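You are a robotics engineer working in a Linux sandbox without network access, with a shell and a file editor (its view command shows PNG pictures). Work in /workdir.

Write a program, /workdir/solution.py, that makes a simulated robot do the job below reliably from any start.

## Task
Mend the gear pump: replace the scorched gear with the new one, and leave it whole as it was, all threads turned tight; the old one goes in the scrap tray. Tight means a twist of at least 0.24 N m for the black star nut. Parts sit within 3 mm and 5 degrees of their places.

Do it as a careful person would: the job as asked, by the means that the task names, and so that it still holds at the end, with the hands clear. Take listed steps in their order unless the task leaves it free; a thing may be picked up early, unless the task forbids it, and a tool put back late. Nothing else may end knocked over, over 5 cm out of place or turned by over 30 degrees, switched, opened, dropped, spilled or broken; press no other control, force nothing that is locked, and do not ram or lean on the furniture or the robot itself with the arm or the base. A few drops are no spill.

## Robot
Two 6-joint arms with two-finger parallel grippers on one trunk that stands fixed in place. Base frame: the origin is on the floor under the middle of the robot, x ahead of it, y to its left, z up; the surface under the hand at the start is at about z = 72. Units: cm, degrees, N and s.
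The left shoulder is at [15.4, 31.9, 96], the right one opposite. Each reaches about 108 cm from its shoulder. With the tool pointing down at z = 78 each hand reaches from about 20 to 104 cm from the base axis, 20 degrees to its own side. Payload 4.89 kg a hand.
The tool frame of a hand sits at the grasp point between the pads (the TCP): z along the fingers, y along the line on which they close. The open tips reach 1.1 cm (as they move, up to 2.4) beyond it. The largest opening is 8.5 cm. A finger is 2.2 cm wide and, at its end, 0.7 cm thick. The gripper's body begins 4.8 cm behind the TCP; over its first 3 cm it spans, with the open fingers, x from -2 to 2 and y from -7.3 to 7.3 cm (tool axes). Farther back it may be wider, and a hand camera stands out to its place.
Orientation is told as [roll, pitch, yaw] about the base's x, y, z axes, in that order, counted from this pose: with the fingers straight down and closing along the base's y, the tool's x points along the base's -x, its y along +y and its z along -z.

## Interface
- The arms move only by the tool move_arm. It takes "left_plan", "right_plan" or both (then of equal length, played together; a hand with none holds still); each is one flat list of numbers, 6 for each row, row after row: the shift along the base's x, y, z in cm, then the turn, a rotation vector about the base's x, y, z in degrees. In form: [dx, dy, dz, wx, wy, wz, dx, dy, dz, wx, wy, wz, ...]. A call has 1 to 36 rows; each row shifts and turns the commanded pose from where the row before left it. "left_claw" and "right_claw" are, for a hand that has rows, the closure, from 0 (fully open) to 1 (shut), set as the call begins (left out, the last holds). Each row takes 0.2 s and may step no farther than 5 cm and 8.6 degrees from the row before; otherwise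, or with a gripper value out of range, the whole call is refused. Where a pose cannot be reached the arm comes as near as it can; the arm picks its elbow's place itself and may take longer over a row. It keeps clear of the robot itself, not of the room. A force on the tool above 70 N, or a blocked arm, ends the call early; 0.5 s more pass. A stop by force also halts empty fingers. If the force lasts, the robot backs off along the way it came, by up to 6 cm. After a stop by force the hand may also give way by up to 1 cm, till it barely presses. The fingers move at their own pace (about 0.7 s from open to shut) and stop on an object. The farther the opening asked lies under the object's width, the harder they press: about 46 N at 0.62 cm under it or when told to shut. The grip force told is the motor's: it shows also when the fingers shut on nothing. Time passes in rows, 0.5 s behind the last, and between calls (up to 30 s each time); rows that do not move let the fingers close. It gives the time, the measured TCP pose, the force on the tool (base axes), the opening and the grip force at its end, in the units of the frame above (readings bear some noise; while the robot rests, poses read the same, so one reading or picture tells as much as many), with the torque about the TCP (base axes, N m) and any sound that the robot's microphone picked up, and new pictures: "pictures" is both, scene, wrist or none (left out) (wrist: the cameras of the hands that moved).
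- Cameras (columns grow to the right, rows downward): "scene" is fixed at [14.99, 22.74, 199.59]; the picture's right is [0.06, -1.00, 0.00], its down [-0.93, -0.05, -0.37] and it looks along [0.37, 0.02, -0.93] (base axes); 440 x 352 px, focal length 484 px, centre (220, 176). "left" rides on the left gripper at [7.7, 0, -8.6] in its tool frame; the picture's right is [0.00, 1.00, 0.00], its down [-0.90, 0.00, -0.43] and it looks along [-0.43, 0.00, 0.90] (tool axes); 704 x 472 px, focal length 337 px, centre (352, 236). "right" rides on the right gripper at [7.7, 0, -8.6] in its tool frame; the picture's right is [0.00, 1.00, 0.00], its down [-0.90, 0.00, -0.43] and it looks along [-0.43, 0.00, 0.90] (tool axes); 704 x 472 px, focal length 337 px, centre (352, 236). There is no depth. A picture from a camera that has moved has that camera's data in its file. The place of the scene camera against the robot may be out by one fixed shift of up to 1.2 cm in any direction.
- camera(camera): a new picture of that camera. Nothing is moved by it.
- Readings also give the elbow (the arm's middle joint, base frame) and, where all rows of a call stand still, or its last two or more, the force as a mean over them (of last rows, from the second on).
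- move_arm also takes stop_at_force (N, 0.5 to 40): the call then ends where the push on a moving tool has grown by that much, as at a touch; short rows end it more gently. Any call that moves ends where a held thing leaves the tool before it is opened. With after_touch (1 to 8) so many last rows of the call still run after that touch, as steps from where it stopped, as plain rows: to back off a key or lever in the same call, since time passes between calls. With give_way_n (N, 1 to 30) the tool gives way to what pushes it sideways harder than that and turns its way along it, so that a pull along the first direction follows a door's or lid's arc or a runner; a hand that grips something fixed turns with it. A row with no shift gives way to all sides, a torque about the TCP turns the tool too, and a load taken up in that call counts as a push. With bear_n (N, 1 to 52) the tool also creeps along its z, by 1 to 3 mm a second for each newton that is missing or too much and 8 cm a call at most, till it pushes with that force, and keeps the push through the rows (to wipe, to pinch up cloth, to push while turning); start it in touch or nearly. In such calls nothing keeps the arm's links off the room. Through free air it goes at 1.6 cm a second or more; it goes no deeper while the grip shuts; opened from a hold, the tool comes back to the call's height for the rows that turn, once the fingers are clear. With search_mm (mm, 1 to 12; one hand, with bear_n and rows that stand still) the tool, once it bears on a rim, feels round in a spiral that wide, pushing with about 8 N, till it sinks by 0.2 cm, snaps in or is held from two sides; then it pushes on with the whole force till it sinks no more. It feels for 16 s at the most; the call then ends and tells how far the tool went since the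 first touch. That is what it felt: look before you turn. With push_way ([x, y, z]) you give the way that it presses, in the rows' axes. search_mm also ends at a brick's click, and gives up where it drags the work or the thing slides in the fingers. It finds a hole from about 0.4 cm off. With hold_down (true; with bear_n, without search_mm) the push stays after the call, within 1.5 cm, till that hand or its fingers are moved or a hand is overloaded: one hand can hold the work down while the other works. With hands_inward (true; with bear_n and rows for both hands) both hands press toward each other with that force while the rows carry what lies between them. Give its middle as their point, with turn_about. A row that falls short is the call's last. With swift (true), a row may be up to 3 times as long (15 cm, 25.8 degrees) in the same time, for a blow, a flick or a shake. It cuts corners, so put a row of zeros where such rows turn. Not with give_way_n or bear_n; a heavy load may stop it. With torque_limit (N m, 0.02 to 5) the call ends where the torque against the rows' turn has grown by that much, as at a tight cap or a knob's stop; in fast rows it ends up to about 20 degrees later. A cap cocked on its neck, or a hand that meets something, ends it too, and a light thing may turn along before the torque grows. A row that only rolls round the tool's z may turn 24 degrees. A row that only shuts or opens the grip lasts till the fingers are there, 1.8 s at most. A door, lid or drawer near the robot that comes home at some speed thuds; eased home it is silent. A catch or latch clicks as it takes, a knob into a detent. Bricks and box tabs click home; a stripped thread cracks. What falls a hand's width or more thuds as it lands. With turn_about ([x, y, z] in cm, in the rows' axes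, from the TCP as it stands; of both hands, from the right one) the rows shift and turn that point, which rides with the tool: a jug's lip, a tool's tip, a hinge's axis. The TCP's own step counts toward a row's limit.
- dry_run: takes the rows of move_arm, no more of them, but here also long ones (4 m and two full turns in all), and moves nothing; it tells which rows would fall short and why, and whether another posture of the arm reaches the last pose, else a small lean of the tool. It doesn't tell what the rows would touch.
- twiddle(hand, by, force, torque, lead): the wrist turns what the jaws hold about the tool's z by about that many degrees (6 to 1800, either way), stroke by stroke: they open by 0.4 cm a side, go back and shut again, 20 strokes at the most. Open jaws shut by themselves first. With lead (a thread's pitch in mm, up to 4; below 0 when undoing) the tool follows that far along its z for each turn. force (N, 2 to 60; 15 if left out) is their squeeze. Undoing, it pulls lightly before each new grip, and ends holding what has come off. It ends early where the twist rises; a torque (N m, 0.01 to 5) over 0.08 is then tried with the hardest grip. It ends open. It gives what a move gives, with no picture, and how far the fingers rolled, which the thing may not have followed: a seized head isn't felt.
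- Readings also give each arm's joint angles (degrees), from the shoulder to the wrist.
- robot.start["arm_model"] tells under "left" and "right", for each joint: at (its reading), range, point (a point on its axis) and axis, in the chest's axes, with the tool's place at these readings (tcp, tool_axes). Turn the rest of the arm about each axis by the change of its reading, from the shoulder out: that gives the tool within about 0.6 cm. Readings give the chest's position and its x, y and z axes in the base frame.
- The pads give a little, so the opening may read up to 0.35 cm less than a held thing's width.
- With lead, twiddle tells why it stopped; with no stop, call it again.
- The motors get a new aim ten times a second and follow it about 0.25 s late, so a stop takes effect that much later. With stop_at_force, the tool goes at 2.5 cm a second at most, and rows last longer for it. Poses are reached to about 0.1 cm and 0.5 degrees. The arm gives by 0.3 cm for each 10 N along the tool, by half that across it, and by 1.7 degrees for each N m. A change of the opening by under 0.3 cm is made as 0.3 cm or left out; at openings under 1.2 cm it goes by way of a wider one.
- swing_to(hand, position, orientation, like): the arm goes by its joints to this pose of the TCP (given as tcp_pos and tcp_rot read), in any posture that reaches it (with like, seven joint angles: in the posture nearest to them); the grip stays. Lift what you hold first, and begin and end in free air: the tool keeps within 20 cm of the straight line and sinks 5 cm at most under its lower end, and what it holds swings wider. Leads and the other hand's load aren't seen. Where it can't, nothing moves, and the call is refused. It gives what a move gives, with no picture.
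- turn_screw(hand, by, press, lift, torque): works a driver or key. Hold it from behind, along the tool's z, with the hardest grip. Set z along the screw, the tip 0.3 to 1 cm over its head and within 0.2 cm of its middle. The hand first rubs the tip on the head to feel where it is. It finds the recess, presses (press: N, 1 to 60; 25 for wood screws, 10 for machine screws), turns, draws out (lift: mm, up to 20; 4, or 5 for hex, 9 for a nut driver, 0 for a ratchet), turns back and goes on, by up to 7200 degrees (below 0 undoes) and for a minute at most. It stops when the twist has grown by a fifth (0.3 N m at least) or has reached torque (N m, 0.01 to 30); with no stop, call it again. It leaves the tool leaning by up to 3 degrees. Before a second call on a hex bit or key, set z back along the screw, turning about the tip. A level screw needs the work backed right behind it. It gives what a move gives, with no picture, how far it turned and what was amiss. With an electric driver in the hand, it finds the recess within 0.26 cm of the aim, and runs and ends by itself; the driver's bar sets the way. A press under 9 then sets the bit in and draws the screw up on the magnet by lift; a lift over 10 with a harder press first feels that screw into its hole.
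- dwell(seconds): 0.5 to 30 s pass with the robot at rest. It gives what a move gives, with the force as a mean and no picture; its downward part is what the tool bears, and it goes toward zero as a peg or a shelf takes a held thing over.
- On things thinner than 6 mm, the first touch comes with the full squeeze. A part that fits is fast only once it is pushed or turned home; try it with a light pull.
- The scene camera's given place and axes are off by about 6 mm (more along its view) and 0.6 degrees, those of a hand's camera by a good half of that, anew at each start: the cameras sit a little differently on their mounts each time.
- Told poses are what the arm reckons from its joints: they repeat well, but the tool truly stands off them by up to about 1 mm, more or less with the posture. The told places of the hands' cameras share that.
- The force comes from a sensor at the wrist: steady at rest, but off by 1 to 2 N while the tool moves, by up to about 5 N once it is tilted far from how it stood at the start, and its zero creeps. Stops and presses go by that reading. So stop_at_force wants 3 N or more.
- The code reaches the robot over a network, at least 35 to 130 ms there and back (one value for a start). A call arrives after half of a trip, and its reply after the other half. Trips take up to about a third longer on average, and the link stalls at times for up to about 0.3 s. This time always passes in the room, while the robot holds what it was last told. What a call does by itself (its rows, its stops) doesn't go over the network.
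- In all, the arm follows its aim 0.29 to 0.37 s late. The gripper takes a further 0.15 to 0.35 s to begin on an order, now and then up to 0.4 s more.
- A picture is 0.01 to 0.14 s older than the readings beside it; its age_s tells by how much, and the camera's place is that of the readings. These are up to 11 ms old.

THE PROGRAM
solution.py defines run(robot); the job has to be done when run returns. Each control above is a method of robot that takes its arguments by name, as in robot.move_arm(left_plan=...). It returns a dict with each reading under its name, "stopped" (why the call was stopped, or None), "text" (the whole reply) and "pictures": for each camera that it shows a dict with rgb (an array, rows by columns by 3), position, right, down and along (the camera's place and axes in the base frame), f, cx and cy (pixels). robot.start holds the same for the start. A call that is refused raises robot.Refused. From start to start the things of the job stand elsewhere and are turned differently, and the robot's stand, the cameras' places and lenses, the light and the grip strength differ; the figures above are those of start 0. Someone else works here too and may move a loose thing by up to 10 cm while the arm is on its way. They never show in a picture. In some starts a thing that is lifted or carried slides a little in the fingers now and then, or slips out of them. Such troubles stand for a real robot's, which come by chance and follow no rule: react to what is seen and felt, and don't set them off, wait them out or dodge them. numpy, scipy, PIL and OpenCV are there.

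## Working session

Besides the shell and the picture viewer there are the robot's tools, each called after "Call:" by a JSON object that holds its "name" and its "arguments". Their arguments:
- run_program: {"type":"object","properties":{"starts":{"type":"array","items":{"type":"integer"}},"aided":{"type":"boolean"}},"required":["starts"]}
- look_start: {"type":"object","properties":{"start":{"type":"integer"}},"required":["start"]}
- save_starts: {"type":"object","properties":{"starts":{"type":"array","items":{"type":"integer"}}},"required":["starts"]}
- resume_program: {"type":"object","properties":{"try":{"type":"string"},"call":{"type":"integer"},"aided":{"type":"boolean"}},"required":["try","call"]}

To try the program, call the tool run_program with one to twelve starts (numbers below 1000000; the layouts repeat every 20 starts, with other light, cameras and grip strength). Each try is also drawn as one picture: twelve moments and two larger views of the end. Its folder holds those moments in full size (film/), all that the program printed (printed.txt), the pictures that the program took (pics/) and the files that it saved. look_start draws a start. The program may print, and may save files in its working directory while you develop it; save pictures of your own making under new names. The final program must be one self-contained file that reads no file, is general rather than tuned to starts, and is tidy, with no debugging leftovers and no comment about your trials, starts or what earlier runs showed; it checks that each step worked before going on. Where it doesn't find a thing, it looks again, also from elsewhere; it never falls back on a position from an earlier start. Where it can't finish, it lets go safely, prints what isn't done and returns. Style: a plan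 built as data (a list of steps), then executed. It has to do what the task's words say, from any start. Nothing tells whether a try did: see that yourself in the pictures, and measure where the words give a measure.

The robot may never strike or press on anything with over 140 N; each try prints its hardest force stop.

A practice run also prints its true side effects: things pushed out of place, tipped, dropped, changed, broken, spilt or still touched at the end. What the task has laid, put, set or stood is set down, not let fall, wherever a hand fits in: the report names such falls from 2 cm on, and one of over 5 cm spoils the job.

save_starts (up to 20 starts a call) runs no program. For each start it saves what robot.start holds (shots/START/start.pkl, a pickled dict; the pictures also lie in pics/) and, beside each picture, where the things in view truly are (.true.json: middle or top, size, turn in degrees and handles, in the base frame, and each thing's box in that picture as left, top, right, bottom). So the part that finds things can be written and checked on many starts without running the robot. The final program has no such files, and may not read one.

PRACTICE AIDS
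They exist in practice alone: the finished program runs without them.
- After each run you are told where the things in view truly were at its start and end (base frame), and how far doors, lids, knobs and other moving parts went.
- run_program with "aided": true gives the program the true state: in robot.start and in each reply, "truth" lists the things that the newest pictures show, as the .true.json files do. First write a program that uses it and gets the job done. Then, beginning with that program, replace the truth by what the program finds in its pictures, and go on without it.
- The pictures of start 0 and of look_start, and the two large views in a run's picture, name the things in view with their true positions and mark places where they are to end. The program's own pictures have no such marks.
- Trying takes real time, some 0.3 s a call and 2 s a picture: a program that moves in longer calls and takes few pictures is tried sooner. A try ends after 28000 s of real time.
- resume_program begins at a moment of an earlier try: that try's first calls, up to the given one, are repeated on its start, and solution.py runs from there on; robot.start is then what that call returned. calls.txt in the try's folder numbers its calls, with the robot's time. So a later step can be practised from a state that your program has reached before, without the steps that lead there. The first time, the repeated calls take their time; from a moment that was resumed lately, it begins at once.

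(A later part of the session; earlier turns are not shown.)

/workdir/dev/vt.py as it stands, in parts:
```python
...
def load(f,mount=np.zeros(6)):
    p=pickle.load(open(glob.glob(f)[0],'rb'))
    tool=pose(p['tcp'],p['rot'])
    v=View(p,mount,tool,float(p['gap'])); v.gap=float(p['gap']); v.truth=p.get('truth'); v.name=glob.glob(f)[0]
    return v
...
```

```bash
cd /workdir && sed -n 270,520p src/p4_job.py; cat dev/tail.py; cat dev/build.py dev/vt.py dev/tr.py dev/slides.py
```

```text
            self.held, self.aloft = None, False
        self.arm.move((*self.arm.place[:2], max(self.arm.place[2], self.bench_z + 18)), step=1.5)

    def obstacles(self, part):
        """Pose and size of every known thing but this part."""
        return [(self.pump, (7.7, 4.8, 0.9)), (self.pump, (6.5, 4.3, 11.4)), (self.tray, (6.5, 5.0, 3.0)),
                (self.holder, (3.5, 3.5, 1.8)),
                *[(where, other.size) for other in self.parts.values() if other is not part
                  for where in (other.place, other.spot) if where is not None]]

    def crowding(self, part, points, margin):
        """How many of these points come near a known thing, or stand over something unknown."""
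        near, known = np.zeros((2, len(points)), bool)
        for where, size in self.obstacles(part):
            apart = np.abs(moved(np.linalg.inv(where), points)) - size
            near |= (apart < (margin, margin, 0.7)).all(axis=1)
            known |= (apart[:, :2] < 4).all(axis=1)
        return int((near | ~(known | self.bench.open[self.bench.cells(points)])).sum())

    def free_spot(self, part):
        """The nearest pose on the bare bench that the arm reaches and that leaves room for the hand."""
        yaw = self.usual_yaw(part)
        ground = patch(part.size[0] + 1.5, part.opening / 2 + 1.5)
        room = np.vstack([ground, hand_underside(part.opening) + (0, 0, part.grasp)])
        shifts = [(x, y) for x in range(-30, 31, 2) for y in range(-34, 35, 2)]
        for x, y in sorted(shifts, key=lambda shift: np.hypot(*shift)):
            spot = upright(self.pump[0, 3] + x, self.pump[1, 3] + y, self.bench_z, yaw)
            if (self.bench.bare[self.bench.cells(moved(spot, ground))].all()
                    and not self.crowding(part, moved(spot, room), 1.5)
                    and all(self.arm.reaches(moved(spot, (dx, 0, part.grasp - 1)), yaw) for dx in (0, -2))):
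                return spot
        raise Trouble(f"there is no room to put the {part.name} down")

    def keep_spots(self):
        for name in ("wear plate", "cover", "first nut", "second nut"):
            self.parts[name].spot = self.free_spot(self.parts[name])

    def set_down(self, goal):
        """Carry the held part to a pose, lower it till it touches, and let go."""
        part = self.held
        place, turn = self.hand_pose(goal, self.usual_yaw(part))
        self.travel(place + (0, 0, 4), turn)
        self.check_grip()
        place, turn = self.hand_pose(goal, turn[2])
        self.arm.go(place + (0, 0, 4), turn)
        touched = self.arm.lower(place[2] + 0.8, 5, step=0.5) or self.arm.lower(place[2] - 0.8, 4, step=0.15)
        self.check_held()
        if not touched or self.arm.place[2] > place[2] + 0.7:
            raise Trouble(f"the {part.name} did not come to rest where it should")
        self.release()
        found, score = locate(self.look(), part.shape, goal, 1.5, 10 if part.flat else 180)
        if score < GOOD:
            raise Trouble(f"the {part.name} is not where it was put")
        part.place = found

    def insert(self, yaw, rest=0.0):
        """Lower the held part onto the pump till it is at most rest above its seat, trying round if it catches."""
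        part = self.held
        seat = self.pump @ part.seat
        place, turn = self.hand_pose(seat, yaw)
        self.travel(place + (0, 0, part.entry + 1.0), turn)
        for x, y in PROBES:
            self.check_grip()
            place, turn = self.hand_pose(upright(x, y, 0) @ seat, turn[2])
            self.arm.land(place + (0, 0, part.entry + 0.5), turn)
            self.arm.lower(place[2] + rest - 0.45, 5)
            self.check_held()
            if self.arm.read("tcp_pos")[2] - place[2] < rest + 0.2:
                part.place, self.aloft = seat @ upright(0, 0, rest), False
                return
            self.arm.go((*self.arm.place[:2], place[2] + part.entry + 0.5), step=0.5)
        raise Trouble(f"the {part.name} does not go in")

    # ---- the nuts

    def regrip(self, nut, rise, yaw):
        """Take the nut on its stud afresh, with the wrist wound to a yaw."""
        self.arm.set_gap(nut.opening)
        self.arm.roll(yaw, angle=22.0)
        self.arm.go(moved(self.pump @ nut.seat, (0, 0, nut.grasp + rise)), (0, 0, yaw))
        self.arm.set_gap(0)
        self.check_held()

    def nut_rise(self, nut):
        """Open the jaws and see how far the nut stands above its seat."""
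        self.arm.set_gap(nut.opening)
        view, seat, rise = self.look(), self.pump @ nut.seat, 0.4
        eye = view.camera[:3, 3]
        for radius in (1.0, 0.3):
            found, score = locate(view, NUT, seat @ upright(0, 0, rise), radius)
            ray = moved(found, (0, 0, 2.1)) - eye
            rise = eye[2] + ray[2] * ((seat[:2, 3] - eye[:2]) @ ray[:2]) / (ray[:2] @ ray[:2]) - 2.1 - seat[2, 3]
        if score < GOOD:
            raise Trouble(f"the {nut.name} is not on its stud")
        return rise

    def caught(self):
        """Whether the thread holds the nut in the hand against a light pull."""
        before = self.arm.read("ft_force")[2]
        self.arm.move(self.arm.place + (0, 0, 0.3), step=0.15)
        if min(before, 0) - self.arm.read("ft_force")[2] < 3 and self.arm.read("ft_force")[2] > -4:
            return False
        self.arm.move(self.arm.place - (0, 0, 0.3), step=0.15)
        return True

    def unscrew(self, nut):
        low, high = self.arm.yaw_range
        rise = nut.place[2, 3] - (self.pump @ nut.seat)[2, 3]
        for stroke in range(14):
            self.regrip(nut, rise, low)
            if self.arm.roll(high, PITCH, angle=22.0):
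                raise Trouble(f"the {nut.name} does not turn")
            rise += PITCH * (high - low) / 360
            if rise > 0.6 and not self.caught():
                self.arm.rise(1.2, step=0.4)
                self.grip[:3, :3], self.grip[:2, 3] = np.eye(3), 0
                self.arm.roll(0)
                return
            if stroke % 2:
                rise = self.nut_rise(nut)
        raise Trouble(f"the {nut.name} does not come off")

    def screw_down(self, nut):
        low, high = self.arm.yaw_range
        rise = 1.0
        for _ in range(14):
            if rise > 0.6:
                self.arm.move(self.arm.place - (0, 0, 0.1))
            stopped = self.arm.roll(low, PITCH, angle=20.0 if rise > 0.25 else 10.0, torque_limit=SEATED_TWIST)
            rise = self.nut_rise(nut)
            if stopped and rise < 0.2:
                return
            self.regrip(nut, max(rise, 0.05), high)
        raise Trouble(f"the {nut.name} does not go down")

    # ---- the steps

    def on_pump(self, part):
        x, y, z = moved(np.linalg.inv(self.pump), part.place[:3, 3])
        return abs(x) < 8 and abs(y) < 5 and z > 2

    def take_off(self, name):
        """Take a part off the pump and put it aside."""
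        part = self.parts[name]
        if not self.held:
            self.find(part)
            if not self.on_pump(part):
                return
            self.pick(part)
            if part.shape is NUT:
                self.unscrew(part)
            self.lift()
        spot, part.spot = self.free_spot(part) if part.spot is None else part.spot, None
        self.set_down(spot)

    def scrap(self, name):
        if not self.held:
            self.find(self.parts[name])
            self.pick(self.parts[name])
            self.lift()
        self.find_tray()
        self.set_down(self.tray @ upright(0, 0, 0.4))

    def put_on(self, name):
        """Fetch a part and fit it to the pump."""
        part = self.parts[name]
        if not self.held:
            self.find(part)
            self.pick(part)
            self.lift()
        if part.shape is NUT:
            self.travel(moved(self.pump @ part.seat, (0, 0, part.grasp + 3.1)), (0, 0, 0))
            self.arm.roll(self.arm.yaw_range[1])
            self.insert(self.arm.turn[2], rest=0.8)
            self.screw_down(part)
        else:
            self.insert(self.usual_yaw(part))
        self.release()
        part.place = self.pump @ part.seat
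        found, score = locate(self.look(), part.shape, part.place, 0.6, 6 if part.flat else 180)
        if score < GOOD or np.linalg.norm(found[:2, 3] - part.place[:2, 3]) > 0.25:
            raise Trouble(f"the {name} does not sit in its place")

    def tighten(self, name):
        nut = self.parts[name]
        self.find(nut)
        self.pick(nut)
        for _ in range(6):
            self.regrip(nut, 0, 70)
            self.arm.roll(-38, angle=3.0, torque_limit=TIGHT_TWIST)
            self.regrip(nut, 0, 70)
            if self.arm.roll(34, angle=2.0, torque_limit=PROOF_TWIST) and abs(self.nut_rise(nut)) < 0.2:
                self.release()
                return
        raise Trouble(f"the {name} does not get tight")

    def withdraw(self):
        self.travel(self.pump[:3, 3] + (-3, 0, 24), (0, 0, 0), gap=Arm.WIDEST)
        if self.look().agreement(WHOLE_PUMP, self.pump)[0] < GOOD - 0.1:
            raise Trouble("the pump does not look whole")


PLAN = [
    ("move the right arm out of the way", Job.clear_right_arm),
    ("find the pump", Job.find_pump),
    ("measure the pump", Job.measure_pump),
    ("survey the bench", Job.survey),
    ("choose where to put the parts", Job.keep_spots),
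    ("take off the first nut", Job.take_off, "first nut"),
    ("take off the second nut", Job.take_off, "second nut"),
    ("take off the cover", Job.take_off, "cover"),
    ("take off the wear plate", Job.take_off, "wear plate"),
    ("inspect the gears", Job.inspect_gears),
    ("put the scorched gear in the scrap tray", Job.scrap, "scorched gear"),
    ("inspect the empty pocket", Job.inspect_pocket),
    ("fit the new gear", Job.put_on, "new gear"),
    ("fit the wear plate", Job.put_on, "wear plate"),
    ("fit the cover", Job.put_on, "cover"),
    ("screw on the second nut", Job.put_on, "second nut"),
    ("screw on the first nut", Job.put_on, "first nut"),
    ("tighten the second nut", Job.tighten, "second nut"),
    ("tighten the first nut", Job.tighten, "first nut"),
    ("withdraw and check the pump", Job.withdraw),
]


def run(robot):
    job = Job(robot)
    for number, (words, action, *arguments) in enumerate(PLAN):
        for _ in range(4):
            try:
                action(job, *arguments)
                break
            except Trouble as trouble:
                print(f"Trouble with the step to {words}: {trouble}.")
                job.recover()
        else:
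            print("Not done: " + "; ".join(step[0] for step in PLAN[number:]) + ".")
            return
    print("The pump is mended.")


# ======== DEV TAIL (not part of the final program) ========
import pickle as _pk, functools as _ft, time as _tm
np.set_printoptions(suppress=True, precision=2, linewidth=250)
_log=open("log.txt","w",buffering=1); _S=dict(n=0,calls=0,depth=0,truth=[],job=None,prev={})
def _L(*a): print(" "*_S["depth"],*a,file=_log)
def _f(v):
    if isinstance(v,Part): return v.name
    if isinstance(v,Shape): return [k for k,x in globals().items() if x is v][0]
    if isinstance(v,np.ndarray) and v.shape==(4,4): return f"<{v[:3,3]} {turn_of(v).round(1)}>"
    if isinstance(v,(tuple,list)): return "("+", ".join(_f(x) for x in v)+")"
    if isinstance(v,(float,np.floating)): return f"{v:.2f}"
    if isinstance(v,(Job,View)): return ""
    return str(v)[:90]
def _trace(fn,enter):
    @_ft.wraps(fn)
    def w(*a,**k):
        head=fn.__name__+"("+" ".join(_f(x) for x in a if not callable(x) or isinstance(x,Shape))+")"
        if enter: _L(">",head)
        _S["depth"]+=1; t=_tm.process_time()
        try: r=fn(*a,**k)
        except Exception as e: _S["depth"]-=1; _L("!!",fn.__name__,repr(e)[:200]); raise
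        _S["depth"]-=1
        if r is not None or not enter: _L("=",head if not enter else fn.__name__,"->",_f(r),f"[{_tm.process_time()-t:.1f}s]" if _tm.process_time()-t>2 else "")
        return r
    return w
for _n,_v in list(vars(Job).items()):
    if callable(_v) and _n not in("__init__","look","usual_yaw","grasp_pose","hand_pose","check_held","travel","crowding","on_pump") and not _n.startswith(("is_","obst","clearance")): setattr(Job,_n,_trace(_v,True))
PLAN=[(s[0],getattr(Job,s[1].__name__),*s[2:]) for s in PLAN]
for _n in [n for n in ("locate","locate_in_hand","redness","locate_lying") if n in globals()]: globals()[_n]=_trace(globals()[_n],False)
_NAMES={"first nut":"black star nut","second nut":"black star nut","cover":"gear pump cover","wear plate":"bronze wear plate"}
def _held(r):
    j=_S["job"]
    if not(j and j.held and r.get("truth") and "left_tcp_pos" in r): return ""
    H=pose(r["left_tcp_pos"],r["left_tcp_rot"]); c=[t for t in r["truth"] if t["name"]==_NAMES.get(j.held.name,j.held.name) and "centre" in t]
    if not c: return "HELD unseen"
    t=min(c,key=lambda t:np.linalg.norm(t["centre"]-H[:3,3]))
    return f"HELD {moved(np.linalg.inv(H),t['centre'])} yaw {t['yaw']} tilt {t['tilt']}"
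class _Robot:
    def __init__(s,r): s.r=r; s.start=r.start; s.Refused=r.Refused
    def __getattr__(s,name):
        def call(**k):
            r=getattr(s.r,name)(**k); _S["calls"]+=1
            if name=="camera":
                _S["n"]+=1; j=_S["job"]; p=dict(r["pictures"][k["camera"]]); p.update(truth=r.get("truth"),tcp=j.arm.read("tcp_pos"),rot=j.arm.read("tcp_rot"),gap=j.arm.gap,mount=j.mount,pump=j.pump,grip=j.grip,held=j.held and j.held.name)
                _pk.dump(p,open(f"v{_S['n']:03d}.pkl","wb")); _L(f"PIC v{_S['n']:03d} #{_S['calls']}")
                for t in r.get("truth") or []:
                    if "centre" in t and t["name"] in("wooden gear holder","scrap tray","gear pump leaflet"):
                        o=_S["prev"].get(t["name"]); _S["prev"][t["name"]]=t["centre"]
                        if o and np.linalg.norm(np.subtract(o,t["centre"]))>.3: _L("MOVED",t["name"],o,t["centre"])
            elif name!="dry_run":
                side="right" if "right_plan" in k else "left"
                extra=[l[:160] for l in r["text"].split("\n") if not l.startswith(("left_","right_","chest","time_s","left joints","right joints"))]
                o=" ".join(f"{a[:6]}={_f(v)}" for a,v in k.items() if not a.endswith("plan"))
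                _L(f"#{_S['calls']} t{r['time_s']:.0f} {name if name!='move_arm' else ''}{o} p{np.array(r[side+'_tcp_pos'])} r{np.array(r[side+'_tcp_rot'])} F{np.array(r[side+'_ft_force'])} Tz{r[side+'_torque'][2]} g{r[side+'_finger_gap']}/{r[side+'_grip_force']}",_held(r),*extra)
            return r
        return call
_init=Job.__init__
def _init2(s,r): _S["job"]=s; _init(s,r)
Job.__init__=_init2
_run=run
def run(robot):
    try: _run(_Robot(robot))
    finally:
        j=_S["job"]; _L("END mount",j.mount,"pump",_f(j.pump)); _pk.dump((j.bench.bare,j.bench.corner) if j.bench else None,open("bench.pk","wb"))
import sys,glob
s="".join(open(f).read() for f in sorted(glob.glob('/workdir/src/p*.py'),key=lambda f:f.replace('_','!')))
if 'final' not in sys.argv: s+=open('/workdir/dev/tail.py').read()
for f in sys.argv[1:]:
    if f.endswith('.py'): s+=open(f).read()
open('/workdir/solution.py','w').write(s); compile(s,'solution.py','exec'); print(len(s.split('\n')),'lines')
import sys,pickle,glob,time
exec(open("/workdir/src/p0_head.py").read())
import numpy as np
np.set_printoptions(suppress=True, precision=3, linewidth=200)
for f in ('p1_shapes','p1b_parts','p2_vision'):
    try: exec(open(f'/workdir/src/{f}.py').read())
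    except FileNotFoundError: pass
from PIL import Image, ImageDraw
def load(f,mount=np.zeros(6)):
    p=pickle.load(open(glob.glob(f)[0],'rb'))
    tool=pose(p['tcp'],p['rot'])
    v=View(p,mount,tool,float(p['gap'])); v.gap=float(p['gap']); v.truth=p.get('truth'); v.name=glob.glob(f)[0]
    return v
def tru(v,name,near=None):
    c=[t for t in v.truth if t['name']==name and 'centre' in t]
    if not c: return None
    if near is not None: c.sort(key=lambda t:np.linalg.norm(np.subtract(t['centre'][:2],near[:2])))
    t=c[0]; return upright(t['centre'][0],t['centre'][1],t['foot_top_z'][0],t['yaw'])
def overlay(v,items,scale=3,crop=None,pad=25):
    im=Image.fromarray(np.clip(255*(v.rgb/255)**.8,0,255).astype(np.uint8)).resize((v.rgb.shape[1]*scale,v.rgb.shape[0]*scale),Image.BICUBIC)
    d=ImageDraw.Draw(im); allp=[]
    for it in items:
        shape,where=it[:2]; others=it[2] if len(it)>2 else ()
        P=moved(where,shape.points); s=v.sees(P)&shape.shown(where,v.camera[:3,3]); px=(v.project(P)+.5)*scale; allp.append(px[s])
        for (x,y),k in zip(px,s):
            if k: d.ellipse([x-1,y-1,x+1,y+1],fill=(0,255,0))
    if crop is None:
        a=np.vstack(allp)
        if len(a): crop=(*(a.min(0)-pad),*(a.max(0)+pad))
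    else: crop=[c*scale for c in crop]
    if crop is not None: im=im.crop([int(c) for c in crop])
    ImageDraw.Draw(im).text((3,3),v.name[-36:],fill=(255,255,0))
    return im
def sheet(ims,out,cols=3,cell=(560,460)):
    W=Image.new('RGB',(cell[0]*cols,cell[1]*((len(ims)+cols-1)//cols)))
    for i,im in enumerate(ims):
        s=min(cell[0]/im.width,cell[1]/im.height); W.paste(im.resize((int(im.width*s),int(im.height*s)),Image.LANCZOS),((i%cols)*cell[0],(i//cols)*cell[1]))
    W.save('/workdir/view/'+out)
def ortho(v,where,z,hx,hy,ppc=100):
    gx,gy=np.meshgrid(np.arange(-hx*ppc,hx*ppc+1)/ppc,np.arange(-hy*ppc,hy*ppc+1)/ppc)
    px=v.project(moved(where,np.dstack([gx,gy,np.full_like(gx,z)]))).astype(np.float32)
    im=Image.fromarray(np.clip(255*(np.maximum(cv2.remap(v.rgb,px[...,0],px[...,1],cv2.INTER_CUBIC),0)/255)**.8,0,255).astype(np.uint8)); d=ImageDraw.Draw(im)
    for x in np.arange(-int(hx),int(hx)+.1,1):
        for y in np.arange(-int(hy),int(hy)+.1,1):
            u,w=(x+hx)*ppc,(y+hy)*ppc; d.ellipse([u-1.5,w-1.5,u+1.5,w+1.5],fill=(255,0,0) if x or y else (0,255,0))
    return im
def L(f):
    p=pickle.load(open(glob.glob(f)[0],'rb')); v=load(f,p['mount']); v.p=p
    if p['pump'] is not None: v.screens.append((BODY,p['pump']))
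    return v
import sys,re,glob
# usage: tr.py glob before after
B,A=int(sys.argv[2]),int(sys.argv[3])
for d in sorted(glob.glob('/workdir/runs/'+sys.argv[1])):
    L=open(d+'/log.txt').read().split('\n'); show=set()
    for i,l in enumerate(L):
        if ('!!' in l and '!!' not in L[i-1]) or 'MOVED' in l: show|=set(range(max(0,i-B),min(len(L),i+A+1)))
    if show: print('=====',d)
    for i in sorted(show):
        l=L[i]; l=re.sub(r'; the commanded pose.*','',l); l=re.sub(r'\(left hand\): ','',l); l=re.sub(r' +',' ',l); l=l.replace('the force on the tool changed by as much as was asked','force')
        print(l[:230])
        if i+1 not in show: print('...')
import sys,re,glob,numpy as np
for d in sorted(sum([glob.glob('/workdir/runs/'+a) for a in sys.argv[1:]],[])):
    prev=None; step=''
    for l in open(d+'/log.txt'):
        if l.startswith(' > ') and 'recover' not in l: step=l.strip()[2:]
        m=re.search(r'#(\d+) t(\d+).* g([\d.]+)/([\d.]+) HELD \[(.*?)\] yaw (\S+) tilt (\d+)',l)
        if not m:
            if re.match(r'\s*#\d+',l) and 'HELD' not in l: prev=None
            continue
        if 'left_c=' in l: prev=None
        h=np.array([float(x) for x in m[5].split()]); f=float(m[4])
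        if prev is not None and prev[1]>20 and (np.abs(h-prev[0]).max()>.25 or f<20): print(d[-11:],step,'#',m[1],'t',m[2],'gap',m[3],'F',f,prev[0],'->',h,'tilt',m[7],'LEFT' if 'left the' in l else '')
        prev=(h,f)
```

View /workdir/start0/pics/000_scene.png

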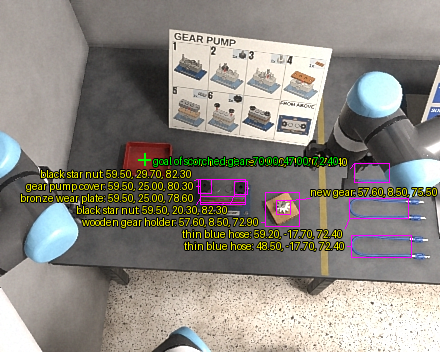

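```bash
cd /workdir && ls runs/019_start26 | grep -v pkl; awk '/> tighten/{f=1} f' runs/019_start26/log.txt | cut -c1-200 | sed 's/; the commanded pose.*//' | grep -E "torque|> tighten|nut_rise ->" | head -40; cat runs/019_start26/*.txt | grep -iE "nut|gear" | tail -5 | cut -c1-300
```

```text
bench.pk
calls.txt
film
film.png
log.txt
pics
printed.txt
solution.py
 > tighten( second nut)
  #497 t875 torque=0.50 p[44.46 20.23 84.29] r[ 0.1 -0.1 57.5] F[0.8 0.5 0. ] Tz-0.19 g3.28/39.8 HELD [ 0.08  0.   -1.99] yaw -143.0 tilt 0 stopped in row 6 (left hand): the torque grew by the amount 
  #502 t882 torque=0.34 p[44.45 20.22 84.29] r[ 0.2 -0.1 63.5] F[1.4 1.2 0.1] Tz-0.42 g3.25/39.6 HELD [ 0.09 -0.02 -1.99] yaw -143.0 tilt 0 stopped in row 5 (left hand): the torque grew by the amount 
  = nut_rise -> -0.02 
 > tighten( first nut)
  #518 t905 torque=0.50 p[44.44 29.61 84.29] r[ 0.  -0.2 52.2] F[0.6 0.4 0.1] Tz-0.41 g3.25/40.0 HELD [ 0.1   0.01 -1.99] yaw -127.0 tilt 0 stopped in row 8 (left hand): the torque grew by the amount 
  #523 t912 torque=0.34 p[44.44 29.62 84.3 ] r[ 0.  -0.1 68.6] F[0.6 0.  0.6] Tz-0.4 g3.28/39.9 HELD [ 0.09 -0.03 -2.  ] yaw -127.0 tilt 0 stopped in row 3 (left hand): the torque grew by the amount a
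  = nut_rise -> 0.00 
  > nut_rise( first nut)
   = locate( NUT <[44.45 29.59 81.46] [  0.   0. -90.]> 1.00) -> (<[44.37 29.32 81.46] [  0.   0. -94.]>, 0.32) 
   = locate( NUT <[44.45 29.59 81.1 ] [  0.   0. -90.]> 0.30) -> (<[44.47 29.54 81.1 ] [  0.    0.  -88.4]>, 0.59) 
  = nut_rise -> 0.00 
Trouble with the step to take off the second nut: a pose is out of reach.
```

```bash
cd /workdir && python - <<'E'
import pickle,glob
for d in sorted(glob.glob('runs/019_start*'))+['runs/018_start21']:
    fs=sorted(glob.glob(d+'/v*.pkl'))
    a=pickle.load(open(fs[1],'rb'))['truth']; b=pickle.load(open(fs[-1],'rb'))['truth']
    f=lambda T:[(t['name'][:9],[float(x) for x in t['centre']],t['yaw']) for t in T if 'centre' in t and any(k in t['name'] for k in('nut','cover'))]
    print(d); print('  ',f(a)); print('  ',f(b))
E
awk '/> put_on\( second nut/{f=1} f' runs/019_start26/log.txt | cut -c1-200 | sed 's/; the commanded pose.*//' | grep -E "torque=|nut_rise ->|> put_on" | head -60
```

```text
runs/019_start20
   [('gear pump', [59.5, 25.0, 80.3], -90.0), ('black sta', [59.5, 29.7, 82.3], -90.0), ('black sta', [59.5, 20.3, 82.3], -90.0)]
   [('gear pump', [59.4, 25.0, 80.3], -90.0), ('black sta', [59.5, 29.7, 82.3], -20.0), ('black sta', [59.5, 20.3, 82.3], -18.0)]
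runs/019_start22
   [('gear pump', [54.5, 20.0, 80.3], -90.0), ('black sta', [54.5, 24.7, 82.3], -90.0), ('black sta', [54.5, 15.3, 82.3], -90.0)]
   [('gear pump', [54.5, 20.0, 80.3], -90.0), ('black sta', [54.5, 24.7, 82.3], -21.0), ('black sta', [54.5, 15.3, 82.3], -22.0)]
runs/019_start23
   [('gear pump', [59.5, 25.0, 80.3], -90.0), ('black sta', [59.5, 29.7, 82.3], -90.0), ('black sta', [59.5, 20.3, 82.3], -90.0)]
   [('gear pump', [59.5, 25.0, 80.3], -90.0), ('black sta', [59.5, 29.7, 82.3], -21.0), ('black sta', [59.5, 20.3, 82.3], -19.0)]
runs/019_start24
   [('gear pump', [39.5, 15.0, 80.3], -90.0), ('black sta', [39.5, 19.7, 82.3], -90.0), ('black sta', [39.5, 10.3, 82.3], -90.0)]
   [('gear pump', [39.5, 15.0, 80.3], -90.0), ('black sta', [39.5, 19.7, 82.3], -21.0), ('black sta', [39.5, 10.3, 82.3], -22.0)]
runs/019_start25
   [('gear pump', [49.5, 25.0, 80.3], -90.0), ('black sta', [49.5, 29.7, 82.3], -90.0), ('black sta', [49.5, 20.3, 82.3], -90.0)]
   [('gear pump', [49.5, 25.0, 80.3], -90.0), ('black sta', [49.5, 29.7, 82.3], -20.0), ('black sta', [49.5, 20.3, 82.3], -21.0)]
runs/019_start26
   [('gear pump', [44.5, 25.0, 80.3], -90.0), ('black sta', [44.5, 29.7, 82.3], -90.0), ('black sta', [44.5, 20.3, 82.3], -90.0)]
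   [('gear pump', [44.5, 25.0, 80.3], -90.0), ('black sta', [44.5, 29.7, 82.3], -127.0), ('black sta', [44.5, 20.3, 82.3], -143.0)]
runs/019_start27
   [('gear pump', [44.5, 25.0, 80.3], -90.0), ('black sta', [44.5, 29.7, 82.3], -90.0), ('black sta', [44.5, 20.3, 82.3], -90.0)]
   [('gear pump', [36.5, 42.9, 75.9], -90.0), ('black sta', [34.4, 12.9, 73.0], -175.0), ('black sta', [44.5, 8.9, 73.0], -160.0)]
runs/019_start28
   [('gear pump', [54.5, 15.0, 80.3], -90.0), ('black sta', [54.5, 19.7, 82.3], -90.0), ('black sta', [54.5, 10.3, 82.3], -90.0)]
   [('gear pump', [42.5, 3.1, 73.3], -90.0), ('black sta', [64.5, 3.0, 73.0], -160.0), ('black sta', [48.5, 31.0, 73.0], -152.0)]
runs/018_start21
   [('gear pump', [49.5, 20.0, 80.3], -90.0), ('black sta', [49.5, 24.7, 82.3], -90.0), ('black sta', [49.5, 15.3, 82.3], -90.0)]
   [('gear pump', [49.5, 20.0, 80.3], -90.0), ('black sta', [49.5, 24.7, 82.3], -21.0), ('black sta', [49.5, 15.3, 82.3], -25.0)]
 > put_on( second nut)
   #352 t611 torque=0.25 p[44.49 20.23 85.  ] r[   0.4   -0.6 -171.8] F[-2.9  3.4  0.3] Tz0.04 g3.28/40.2 HELD [-0.04 -0.08 -2.  ] yaw 28.0 tilt 0
   = nut_rise -> 0.67 
   #360 t625 torque=0.25 p[44.47 20.24 84.93] r[   0.1    0.3 -171.6] F[-0.8  4.1  5.5] Tz0.06 g3.28/40.0 HELD [-0.03 -0.06 -2.13] yaw 68.0 tilt 0
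   = nut_rise -> 0.53 
   #367 t638 torque=0.25 p[44.5  20.23 84.68] r[   0.     0.  -171.9] F[0.1 2.4 0.1] Tz0.04 g3.25/40.0 HELD [-0.01 -0.07 -1.98] yaw 108.0 tilt 0
   = nut_rise -> 0.46 
   #374 t652 torque=0.25 p[44.48 20.24 84.58] r[   0.     0.1 -171.9] F[-1.   3.3  2.6] Tz0.04 g3.28/40.0 HELD [-0.02 -0.06 -1.98] yaw 148.0 tilt 0
   = nut_rise -> 0.33 
   #381 t665 torque=0.25 p[44.5  20.25 84.42] r[   0.2    0.  -172.2] F[-0.3  3.6  2.8] Tz0.05 g3.2/39.6 HELD [-0.01 -0.06 -1.92] yaw -172.0 tilt 0
   = nut_rise -> 0.25 
   #388 t678 torque=0.25 p[44.52 20.24 84.31] r[   0.2    0.3 -172.1] F[2.5 3.6 1.7] Tz0.05 g3.28/39.6 HELD [ 0.02 -0.07 -1.91] yaw -132.0 tilt 0
   = nut_rise -> 0.11 
   #395 t695 torque=0.25 p[44.48 20.25 84.13] r[   0.4    0.2 -172.1] F[-0.3  4.4  0. ] Tz0.05 g3.25/39.6 HELD [-0.02 -0.06 -1.83] yaw -93.0 tilt 0
   = nut_rise -> 0.00 
   #402 t706 torque=0.25 p[44.46 20.17 84.29] r[  0.2   0.1 102.6] F[ 3.1 -0.2  0.6] Tz-0.09 g3.25/39.3 HELD [ 0.12 -0.07 -1.99] yaw -130.0 tilt 0 stopped in row 7 (left hand): the torque grew by the 
   = nut_rise -> 0.02 
 > put_on( first nut)
   #430 t750 torque=0.25 p[44.49 29.65 84.9 ] r[   0.3    0.  -158. ] F[-2.8  3.   0.6] Tz0.06 g3.28/39.9 HELD [-0.03 -0.05 -1.9 ] yaw 27.0 tilt 0
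   = nut_rise -> 0.66 
   #438 t765 torque=0.25 p[44.41 29.59 84.82] r[   0.    -0.1 -157.8] F[-0.3  1.3  6.2] Tz0.05 g3.28/40.0 HELD [-0.13 -0.07 -2.02] yaw 68.0 tilt 0
   = nut_rise -> 0.54 
   #445 t779 torque=0.25 p[44.4  29.59 84.61] r[  -0.2   -0.1 -158. ] F[0.3 1.2 3.4] Tz0.06 g3.28/39.8 HELD [-0.14 -0.06 -1.91] yaw 108.0 tilt 0
   = nut_rise -> 0.42 
   #452 t792 torque=0.25 p[44.43 29.63 84.44] r[   0.    -0.1 -158.1] F[0.2 1.  3.3] Tz0.02 g3.25/39.8 HELD [-0.09 -0.04 -1.84] yaw 148.0 tilt 0
   = nut_rise -> 0.31 
   #459 t805 torque=0.25 p[44.44 29.61 84.29] r[  -0.1    0.1 -158.3] F[0.8 0.6 3.5] Tz0.05 g3.28/39.7 HELD [-0.09 -0.06 -1.79] yaw -173.0 tilt 0
   = nut_rise -> 0.20 
   #466 t821 torque=0.25 p[44.44 29.63 84.08] r[   0.2   -0.2 -158.1] F[ 1.2  0.2 -2.7] Tz0.0 g3.2/40.1 HELD [-0.09 -0.05 -1.68] yaw -133.0 tilt 0
   = nut_rise -> 0.13 
   #473 t840 torque=0.25 p[44.47 29.63 84.18] r[   0.    -0.1 -158.2] F[ 0.8  0.2 -2.6] Tz-0.01 g3.28/39.4 HELD [-0.06 -0.05 -1.88] yaw -92.0 tilt 0
   = nut_rise -> -0.02 
   #480 t851 torque=0.25 p[44.46 29.63 84.28] r[  0.2   0.1 131.6] F[ 0.8 -0.1  0.3] Tz-0.42 g3.2/39.7 HELD [ 0.03 -0.08 -1.98] yaw -125.0 tilt 0 stopped in row 5 (left hand): the torque grew by the a
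   = nut_rise -> -0.00 
  #497 t875 torque=0.50 p[44.46 20.23 84.29] r[ 0.1 -0.1 57.5] F[0.8 0.5 0. ] Tz-0.19 g3.28/39.8 HELD [ 0.08  0.   -1.99] yaw -143.0 tilt 0 stopped in row 6 (left hand): the torque grew by the amount 
  #502 t882 torque=0.34 p[44.45 20.22 84.29] r[ 0.2 -0.1 63.5] F[1.4 1.2 0.1] Tz-0.42 g3.25/39.6 HELD [ 0.09 -0.02 -1.99] yaw -143.0 tilt 0 stopped in row 5 (left hand): the torque grew by the amount 
  = nut_rise -> -0.02 
  #518 t905 torque=0.50 p[44.44 29.61 84.29] r[ 0.  -0.2 52.2] F[0.6 0.4 0.1] Tz-0.41 g3.25/40.0 HELD [ 0.1   0.01 -1.99] yaw -127.0 tilt 0 stopped in row 8 (left hand): the torque grew by the amount 
  #523 t912 torque=0.34 p[44.44 29.62 84.3 ] r[ 0.  -0.1 68.6] F[0.6 0.  0.6] Tz-0.4 g3.28/39.9 HELD [ 0.09 -0.03 -2.  ] yaw -127.0 tilt 0 stopped in row 3 (left hand): the torque grew by the amount a
  = nut_rise -> 0.00 
```

```bash
cd /workdir && for s in 25 20; do echo == $s; awk '/> put_on\( second nut/{f=1} f' runs/019_start$s/log.txt | cut -c1-200 | sed 's/; the commanded pose.*//' | grep -E "torque=|nut_rise ->|> put_on" | sed -E 's/F\[[^]]*\]//; s/HELD \[[^]]*\]//; s/\(left hand.*//' | paste - - | head -24|cut -c1-220; done; python - <<'E'
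import pickle,glob
for d in ['runs/019_start25','runs/019_start26']:
    fs=sorted(glob.glob(d+'/v*.pkl'))
    for f in (fs[1],fs[-1]):
        print(d,f)
        for t in pickle.load(open(f,'rb'))['truth']:
            if any(k in t['name'] for k in('nut','cover','plate','gear')) and 'leaf' not in t['name']: print('   ',{k:v for k,v in t.items() if k not in('box',)})
E
```

```text
== 25
 > put_on( second nut)	   #308 t523 torque=0.25 p[49.58 20.3  85.16] r[   0.2    0.1 -170.8]  Tz0.05 g3.29/42.3  yaw 29.0 tilt 0
   = nut_rise -> 0.64 	   #316 t537 torque=0.25 p[49.47 20.27 84.95] r[   0.    -0.1 -170.5]  Tz0.05 g3.29/41.5  yaw 70.0 tilt 0
   = nut_rise -> 0.54 	   #323 t550 torque=0.25 p[49.49 20.28 84.75] r[   0.2   -0.1 -170.8]  Tz0.04 g3.24/41.8  yaw 110.0 tilt 0
   = nut_rise -> 0.40 	   #330 t563 torque=0.25 p[49.49 20.27 84.61] r[   0.    -0.2 -170.9]  Tz0.07 g3.29/41.6  yaw 149.0 tilt 0
   = nut_rise -> 0.34 	   #337 t575 torque=0.25 p[49.46 20.29 84.41] r[   0.2   -0.1 -170.5]  Tz0.05 g3.19/41.8  yaw -170.0 tilt 0
   = nut_rise -> 0.18 	   #344 t592 torque=0.25 p[49.49 20.28 84.22] r[   0.1   -0.1 -170.9]  Tz-0.03 g3.29/41.7  yaw -130.0 tilt 0
   = nut_rise -> 0.07 	   #351 t608 torque=0.25 p[49.52 20.23 84.28] r[ -0.1  -0.1 -97.4]  Tz-0.39 g3.19/41.5  yaw -19.0 tilt 0 stopped in row 27 
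   = nut_rise -> -0.01 	 > put_on( first nut)
   #379 t650 torque=0.25 p[49.52 29.67 85.19] r[   0.     0.  -158.8]  Tz0.05 g3.29/42.1  yaw 28.0 tilt 0	   = nut_rise -> 0.63 
   #387 t663 torque=0.25 p[49.56 29.68 84.86] r[  -0.1   -0.2 -158.7]  Tz0.04 g3.24/41.9  yaw 68.0 tilt 0	   = nut_rise -> 0.48 
   #394 t676 torque=0.25 p[49.49 29.68 84.67] r[   0.1   -0.2 -158.6]  Tz0.06 g3.29/41.1  yaw 108.0 tilt 0	   = nut_rise -> 0.37 
   #401 t690 torque=0.25 p[49.52 29.69 84.58] r[   0.1   -0.1 -158.7]  Tz0.04 g3.24/41.9  yaw 148.0 tilt 0	   = nut_rise -> 0.28 
   #408 t703 torque=0.25 p[49.52 29.71 84.39] r[   0.1   -0.1 -158.6]  Tz0.06 g3.29/41.0  yaw -172.0 tilt 0	   = nut_rise -> 0.16 
   #415 t720 torque=0.25 p[49.53 29.69 84.24] r[   0.     0.  -158.6]  Tz-0.02 g3.19/41.3  yaw -132.0 tilt 0	   = nut_rise -> 0.05 
   #422 t736 torque=0.25 p[49.51 29.69 84.27] r[ -0.1   0.  -83.3]  Tz-0.13 g3.24/42.3  yaw -9.0 tilt 0 stopped in row 27 	   = nut_rise -> -0.02 
  #439 t759 torque=0.50 p[49.56 20.32 84.4 ] r[ 0.   0.2 55.3]  Tz-0.39 g3.24/41.8  yaw -21.0 tilt 0 stopped in row 6 	  #444 t765 torque=0.34 p[49.53 20.29 84.41] r[-0.2  0.1 69.8]  Tz-0.43 g3.29/41.7  yaw -21.0 tilt 0 
  = nut_rise -> -0.01 	  #460 t787 torque=0.50 p[49.52 29.66 84.44] r[ 0.1  0.  54.6]  Tz-0.15 g3.24/42.0  yaw -21.0 tilt 0 stopped in row 7 
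  #465 t793 torque=0.34 p[49.54 29.7  84.47] r[-0.1  0.  69.1]  Tz-0.43 g3.29/41.8  yaw -20.0 tilt 0 stopped in row 3 	  = nut_rise -> -0.02 
== 20
 > put_on( second nut)	   #311 t542 torque=0.25 p[59.54 20.33 85.03] r[   0.     0.  -169.2]  Tz0.04 g3.26/37.5  yaw 29.0 tilt 0
   = nut_rise -> 0.63 	   #319 t556 torque=0.25 p[59.43 20.31 84.86] r[   0.1   -0.1 -169.3]  Tz0.04 g3.26/38.1  yaw 69.0 tilt 0
   = nut_rise -> 0.53 	   #326 t569 torque=0.25 p[59.43 20.32 84.64] r[   0.2    0.1 -169.1]  Tz0.03 g3.26/37.5  yaw 109.0 tilt 0
   = nut_rise -> 0.41 	   #333 t582 torque=0.25 p[59.45 20.31 84.54] r[   0.1    0.  -169.5]  Tz0.03 g3.26/38.1  yaw 148.0 tilt 0
   = nut_rise -> 0.30 	   #340 t596 torque=0.25 p[59.45 20.31 84.33] r[   0.3    0.  -169.2]  Tz0.02 g3.23/37.6  yaw -171.0 tilt 0
   = nut_rise -> 0.15 	   #347 t613 torque=0.25 p[59.47 20.33 84.19] r[   0.2   -0.1 -169.3]  Tz-0.02 g3.26/37.3  yaw -131.0 tilt 0
   = nut_rise -> 0.03 	   #354 t629 torque=0.25 p[59.48 20.29 84.18] r[  0.3  -0.1 -94.6]  Tz-0.33 g3.23/37.9  yaw -16.0 tilt 0 stopped in row 27 
   = nut_rise -> 0.01 	 > put_on( first nut)
   #382 t672 torque=0.25 p[59.54 29.74 85.06] r[  -0.2    0.2 -159.1]  Tz0.04 g3.26/37.4  yaw 28.0 tilt 0	   = nut_rise -> 0.61 
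   #390 t687 torque=0.25 p[59.44 29.7  84.83] r[   0.    -0.2 -159. ]  Tz0.04 g3.23/37.5  yaw 68.0 tilt 0	   = nut_rise -> 0.49 
   #397 t700 torque=0.25 p[59.43 29.71 84.67] r[   0.2    0.  -159.3]  Tz0.04 g3.26/37.7  yaw 108.0 tilt 0	   = nut_rise -> 0.39 
   #404 t713 torque=0.25 p[59.44 29.7  84.47] r[   0.2   -0.1 -159.4]  Tz0.05 g3.23/37.9  yaw 148.0 tilt 0	   = nut_rise -> 0.27 
   #411 t726 torque=0.25 p[59.45 29.69 84.37] r[   0.    -0.1 -159.3]  Tz0.03 g3.26/38.0  yaw -172.0 tilt 0	   = nut_rise -> 0.17 
   #418 t743 torque=0.25 p[59.45 29.69 84.2 ] r[   0.    -0.2 -159.4]  Tz0.04 g3.23/37.9  yaw -132.0 tilt 0	   = nut_rise -> 0.05 
   #425 t757 torque=0.25 p[59.47 29.73 84.25] r[  0.1  -0.1 -83. ]  Tz-0.2 g3.26/37.4  yaw -12.0 tilt 0 stopped in row 26 	   = nut_rise -> -0.00 
  #442 t781 torque=0.50 p[59.5  20.34 84.35] r[ 0.1 -0.1 57.9]  Tz-0.14 g3.2/38.3  yaw -19.0 tilt 0 stopped in row 5 	  #447 t787 torque=0.34 p[59.49 20.31 84.35] r[ 0.  -0.1 69.7]  Tz-0.37 g3.26/37.4  yaw -18.0 tilt 0 s
  = nut_rise -> -0.04 	  #463 t810 torque=0.50 p[59.47 29.71 84.41] r[-0.2 -0.1 56.7]  Tz-0.29 g3.2/37.7  yaw -20.0 tilt 0 stopped in row 6 
  #468 t816 torque=0.34 p[59.47 29.71 84.39] r[-0.1 -0.1 69.9]  Tz-0.39 g3.26/37.9  yaw -20.0 tilt 0 stopped in row 3 	  = nut_rise -> -0.04 
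runs/019_start25 runs/019_start25/v002.pkl
    {'name': 'new gear', 'centre': [47.4, 4.4, 75.5], 'size': [3.8, 3.7, 5.0], 'yaw': -62.0, 'tilt': 0, 'foot_top_z': [73.0, 78.0]}
    {'name': 'bronze wear plate', 'centre': [49.5, 25.0, 78.6], 'size': [12.0, 5.8, 0.8], 'yaw': -90.0, 'tilt': 0, 'foot_top_z': [78.2, 79.0]}
    {'name': 'gear pump cover', 'centre': [49.5, 25.0, 80.3], 'size': [11.6, 5.2, 2.6], 'yaw': -90.0, 'tilt': 0, 'foot_top_z': [79.0, 81.6]}
    {'name': 'black star nut', 'centre': [49.5, 29.7, 82.3], 'size': [3.3, 3.2, 2.1], 'yaw': -90.0, 'tilt': 0, 'foot_top_z': [81.2, 83.3]}
    {'name': 'black star nut', 'centre': [49.5, 20.3, 82.3], 'size': [3.3, 3.2, 2.1], 'yaw': -90.0, 'tilt': 0, 'foot_top_z': [81.2, 83.3]}
    {'name': 'wooden gear holder', 'centre': [47.4, 4.4, 72.9], 'size': [7.0, 7.0, 1.8], 'yaw': -62.0, 'tilt': 0, 'foot_top_z': [72.0, 73.8]}
runs/019_start25 runs/019_start25/v079.pkl
    {'name': 'new gear', 'centre': [49.5, 23.4, 78.3], 'size': [3.8, 3.7, 5.0], 'yaw': -72.0, 'tilt': 0, 'foot_top_z': [75.8, 80.8]}
    {'name': 'bronze wear plate', 'centre': [49.5, 25.0, 78.6], 'size': [12.0, 5.8, 0.8], 'yaw': -90.0, 'tilt': 0, 'foot_top_z': [78.2, 79.0]}
    {'name': 'gear pump cover', 'centre': [49.5, 25.0, 80.3], 'size': [11.6, 5.2, 2.6], 'yaw': -90.0, 'tilt': 0, 'foot_top_z': [79.0, 81.6]}
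    {'name': 'black star nut', 'centre': [49.5, 29.7, 82.3], 'size': [3.3, 3.2, 2.1], 'yaw': -20.0, 'tilt': 0, 'foot_top_z': [81.2, 83.3]}
    {'name': 'black star nut', 'centre': [49.5, 20.3, 82.3], 'size': [3.3, 3.2, 2.1], 'yaw': -21.0, 'tilt': 0, 'foot_top_z': [81.2, 83.3]}
    {'name': 'scorched gear', 'centre': [59.8, 46.9, 74.9], 'size': [3.8, 3.7, 5.0], 'yaw': -54.0, 'tilt': 0, 'foot_top_z': [72.4, 77.4]}
    {'name': 'wooden gear holder', 'centre': [47.4, 4.4, 72.9], 'size': [7.0, 7.0, 1.8], 'yaw': -62.0, 'tilt': 0, 'foot_top_z': [72.0, 73.8]}
runs/019_start26 runs/019_start26/v002.pkl
    {'name': 'new gear', 'centre': [50.8, 6.9, 75.5], 'size': [3.8, 3.7, 5.0], 'yaw': -80.0, 'tilt': 0, 'foot_top_z': [73.0, 78.0]}
    {'name': 'bronze wear plate', 'centre': [44.5, 25.0, 78.6], 'size': [12.0, 5.8, 0.8], 'yaw': -90.0, 'tilt': 0, 'foot_top_z': [78.2, 79.0]}
    {'name': 'gear pump cover', 'centre': [44.5, 25.0, 80.3], 'size': [11.6, 5.2, 2.6], 'yaw': -90.0, 'tilt': 0, 'foot_top_z': [79.0, 81.6]}
    {'name': 'black star nut', 'centre': [44.5, 29.7, 82.3], 'size': [3.3, 3.2, 2.1], 'yaw': -90.0, 'tilt': 0, 'foot_top_z': [81.2, 83.3]}
    {'name': 'black star nut', 'centre': [44.5, 20.3, 82.3], 'size': [3.3, 3.2, 2.1], 'yaw': -90.0, 'tilt': 0, 'foot_top_z': [81.2, 83.3]}
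    {'name': 'wooden gear holder', 'centre': [50.8, 6.9, 72.9], 'size': [7.0, 7.0, 1.8], 'yaw': -80.0, 'tilt': 0, 'foot_top_z': [72.0, 73.8]}
runs/019_start26 runs/019_start26/v087.pkl
    {'name': 'new gear', 'centre': [44.5, 23.4, 78.3], 'size': [3.8, 3.7, 5.0], 'yaw': -72.0, 'tilt': 0, 'foot_top_z': [75.8, 80.8]}
    {'name': 'bronze wear plate', 'centre': [44.5, 25.0, 78.6], 'size': [12.0, 5.8, 0.8], 'yaw': -90.0, 'tilt': 0, 'foot_top_z': [78.2, 79.0]}
    {'name': 'gear pump cover', 'centre': [44.5, 25.0, 80.3], 'size': [11.6, 5.2, 2.6], 'yaw': -90.0, 'tilt': 0, 'foot_top_z': [79.0, 81.6]}
    {'name': 'black star nut', 'centre': [44.5, 29.7, 82.3], 'size': [3.3, 3.2, 2.1], 'yaw': -127.0, 'tilt': 0, 'foot_top_z': [81.2, 83.3]}
    {'name': 'black star nut', 'centre': [44.5, 20.3, 82.3], 'size': [3.3, 3.2, 2.1], 'yaw': -143.0, 'tilt': 0, 'foot_top_z': [81.2, 83.3]}
    {'name': 'scorched gear', 'centre': [55.1, 47.4, 74.9], 'size': [3.8, 3.7, 5.0], 'yaw': -90.0, 'tilt': 0, 'foot_top_z': [72.4, 77.4]}
    {'name': 'wooden gear holder', 'centre': [50.8, 6.9, 72.9], 'size': [7.0, 7.0, 1.8], 'yaw': -80.0, 'tilt': 0, 'foot_top_z': [72.0, 73.8]}
```

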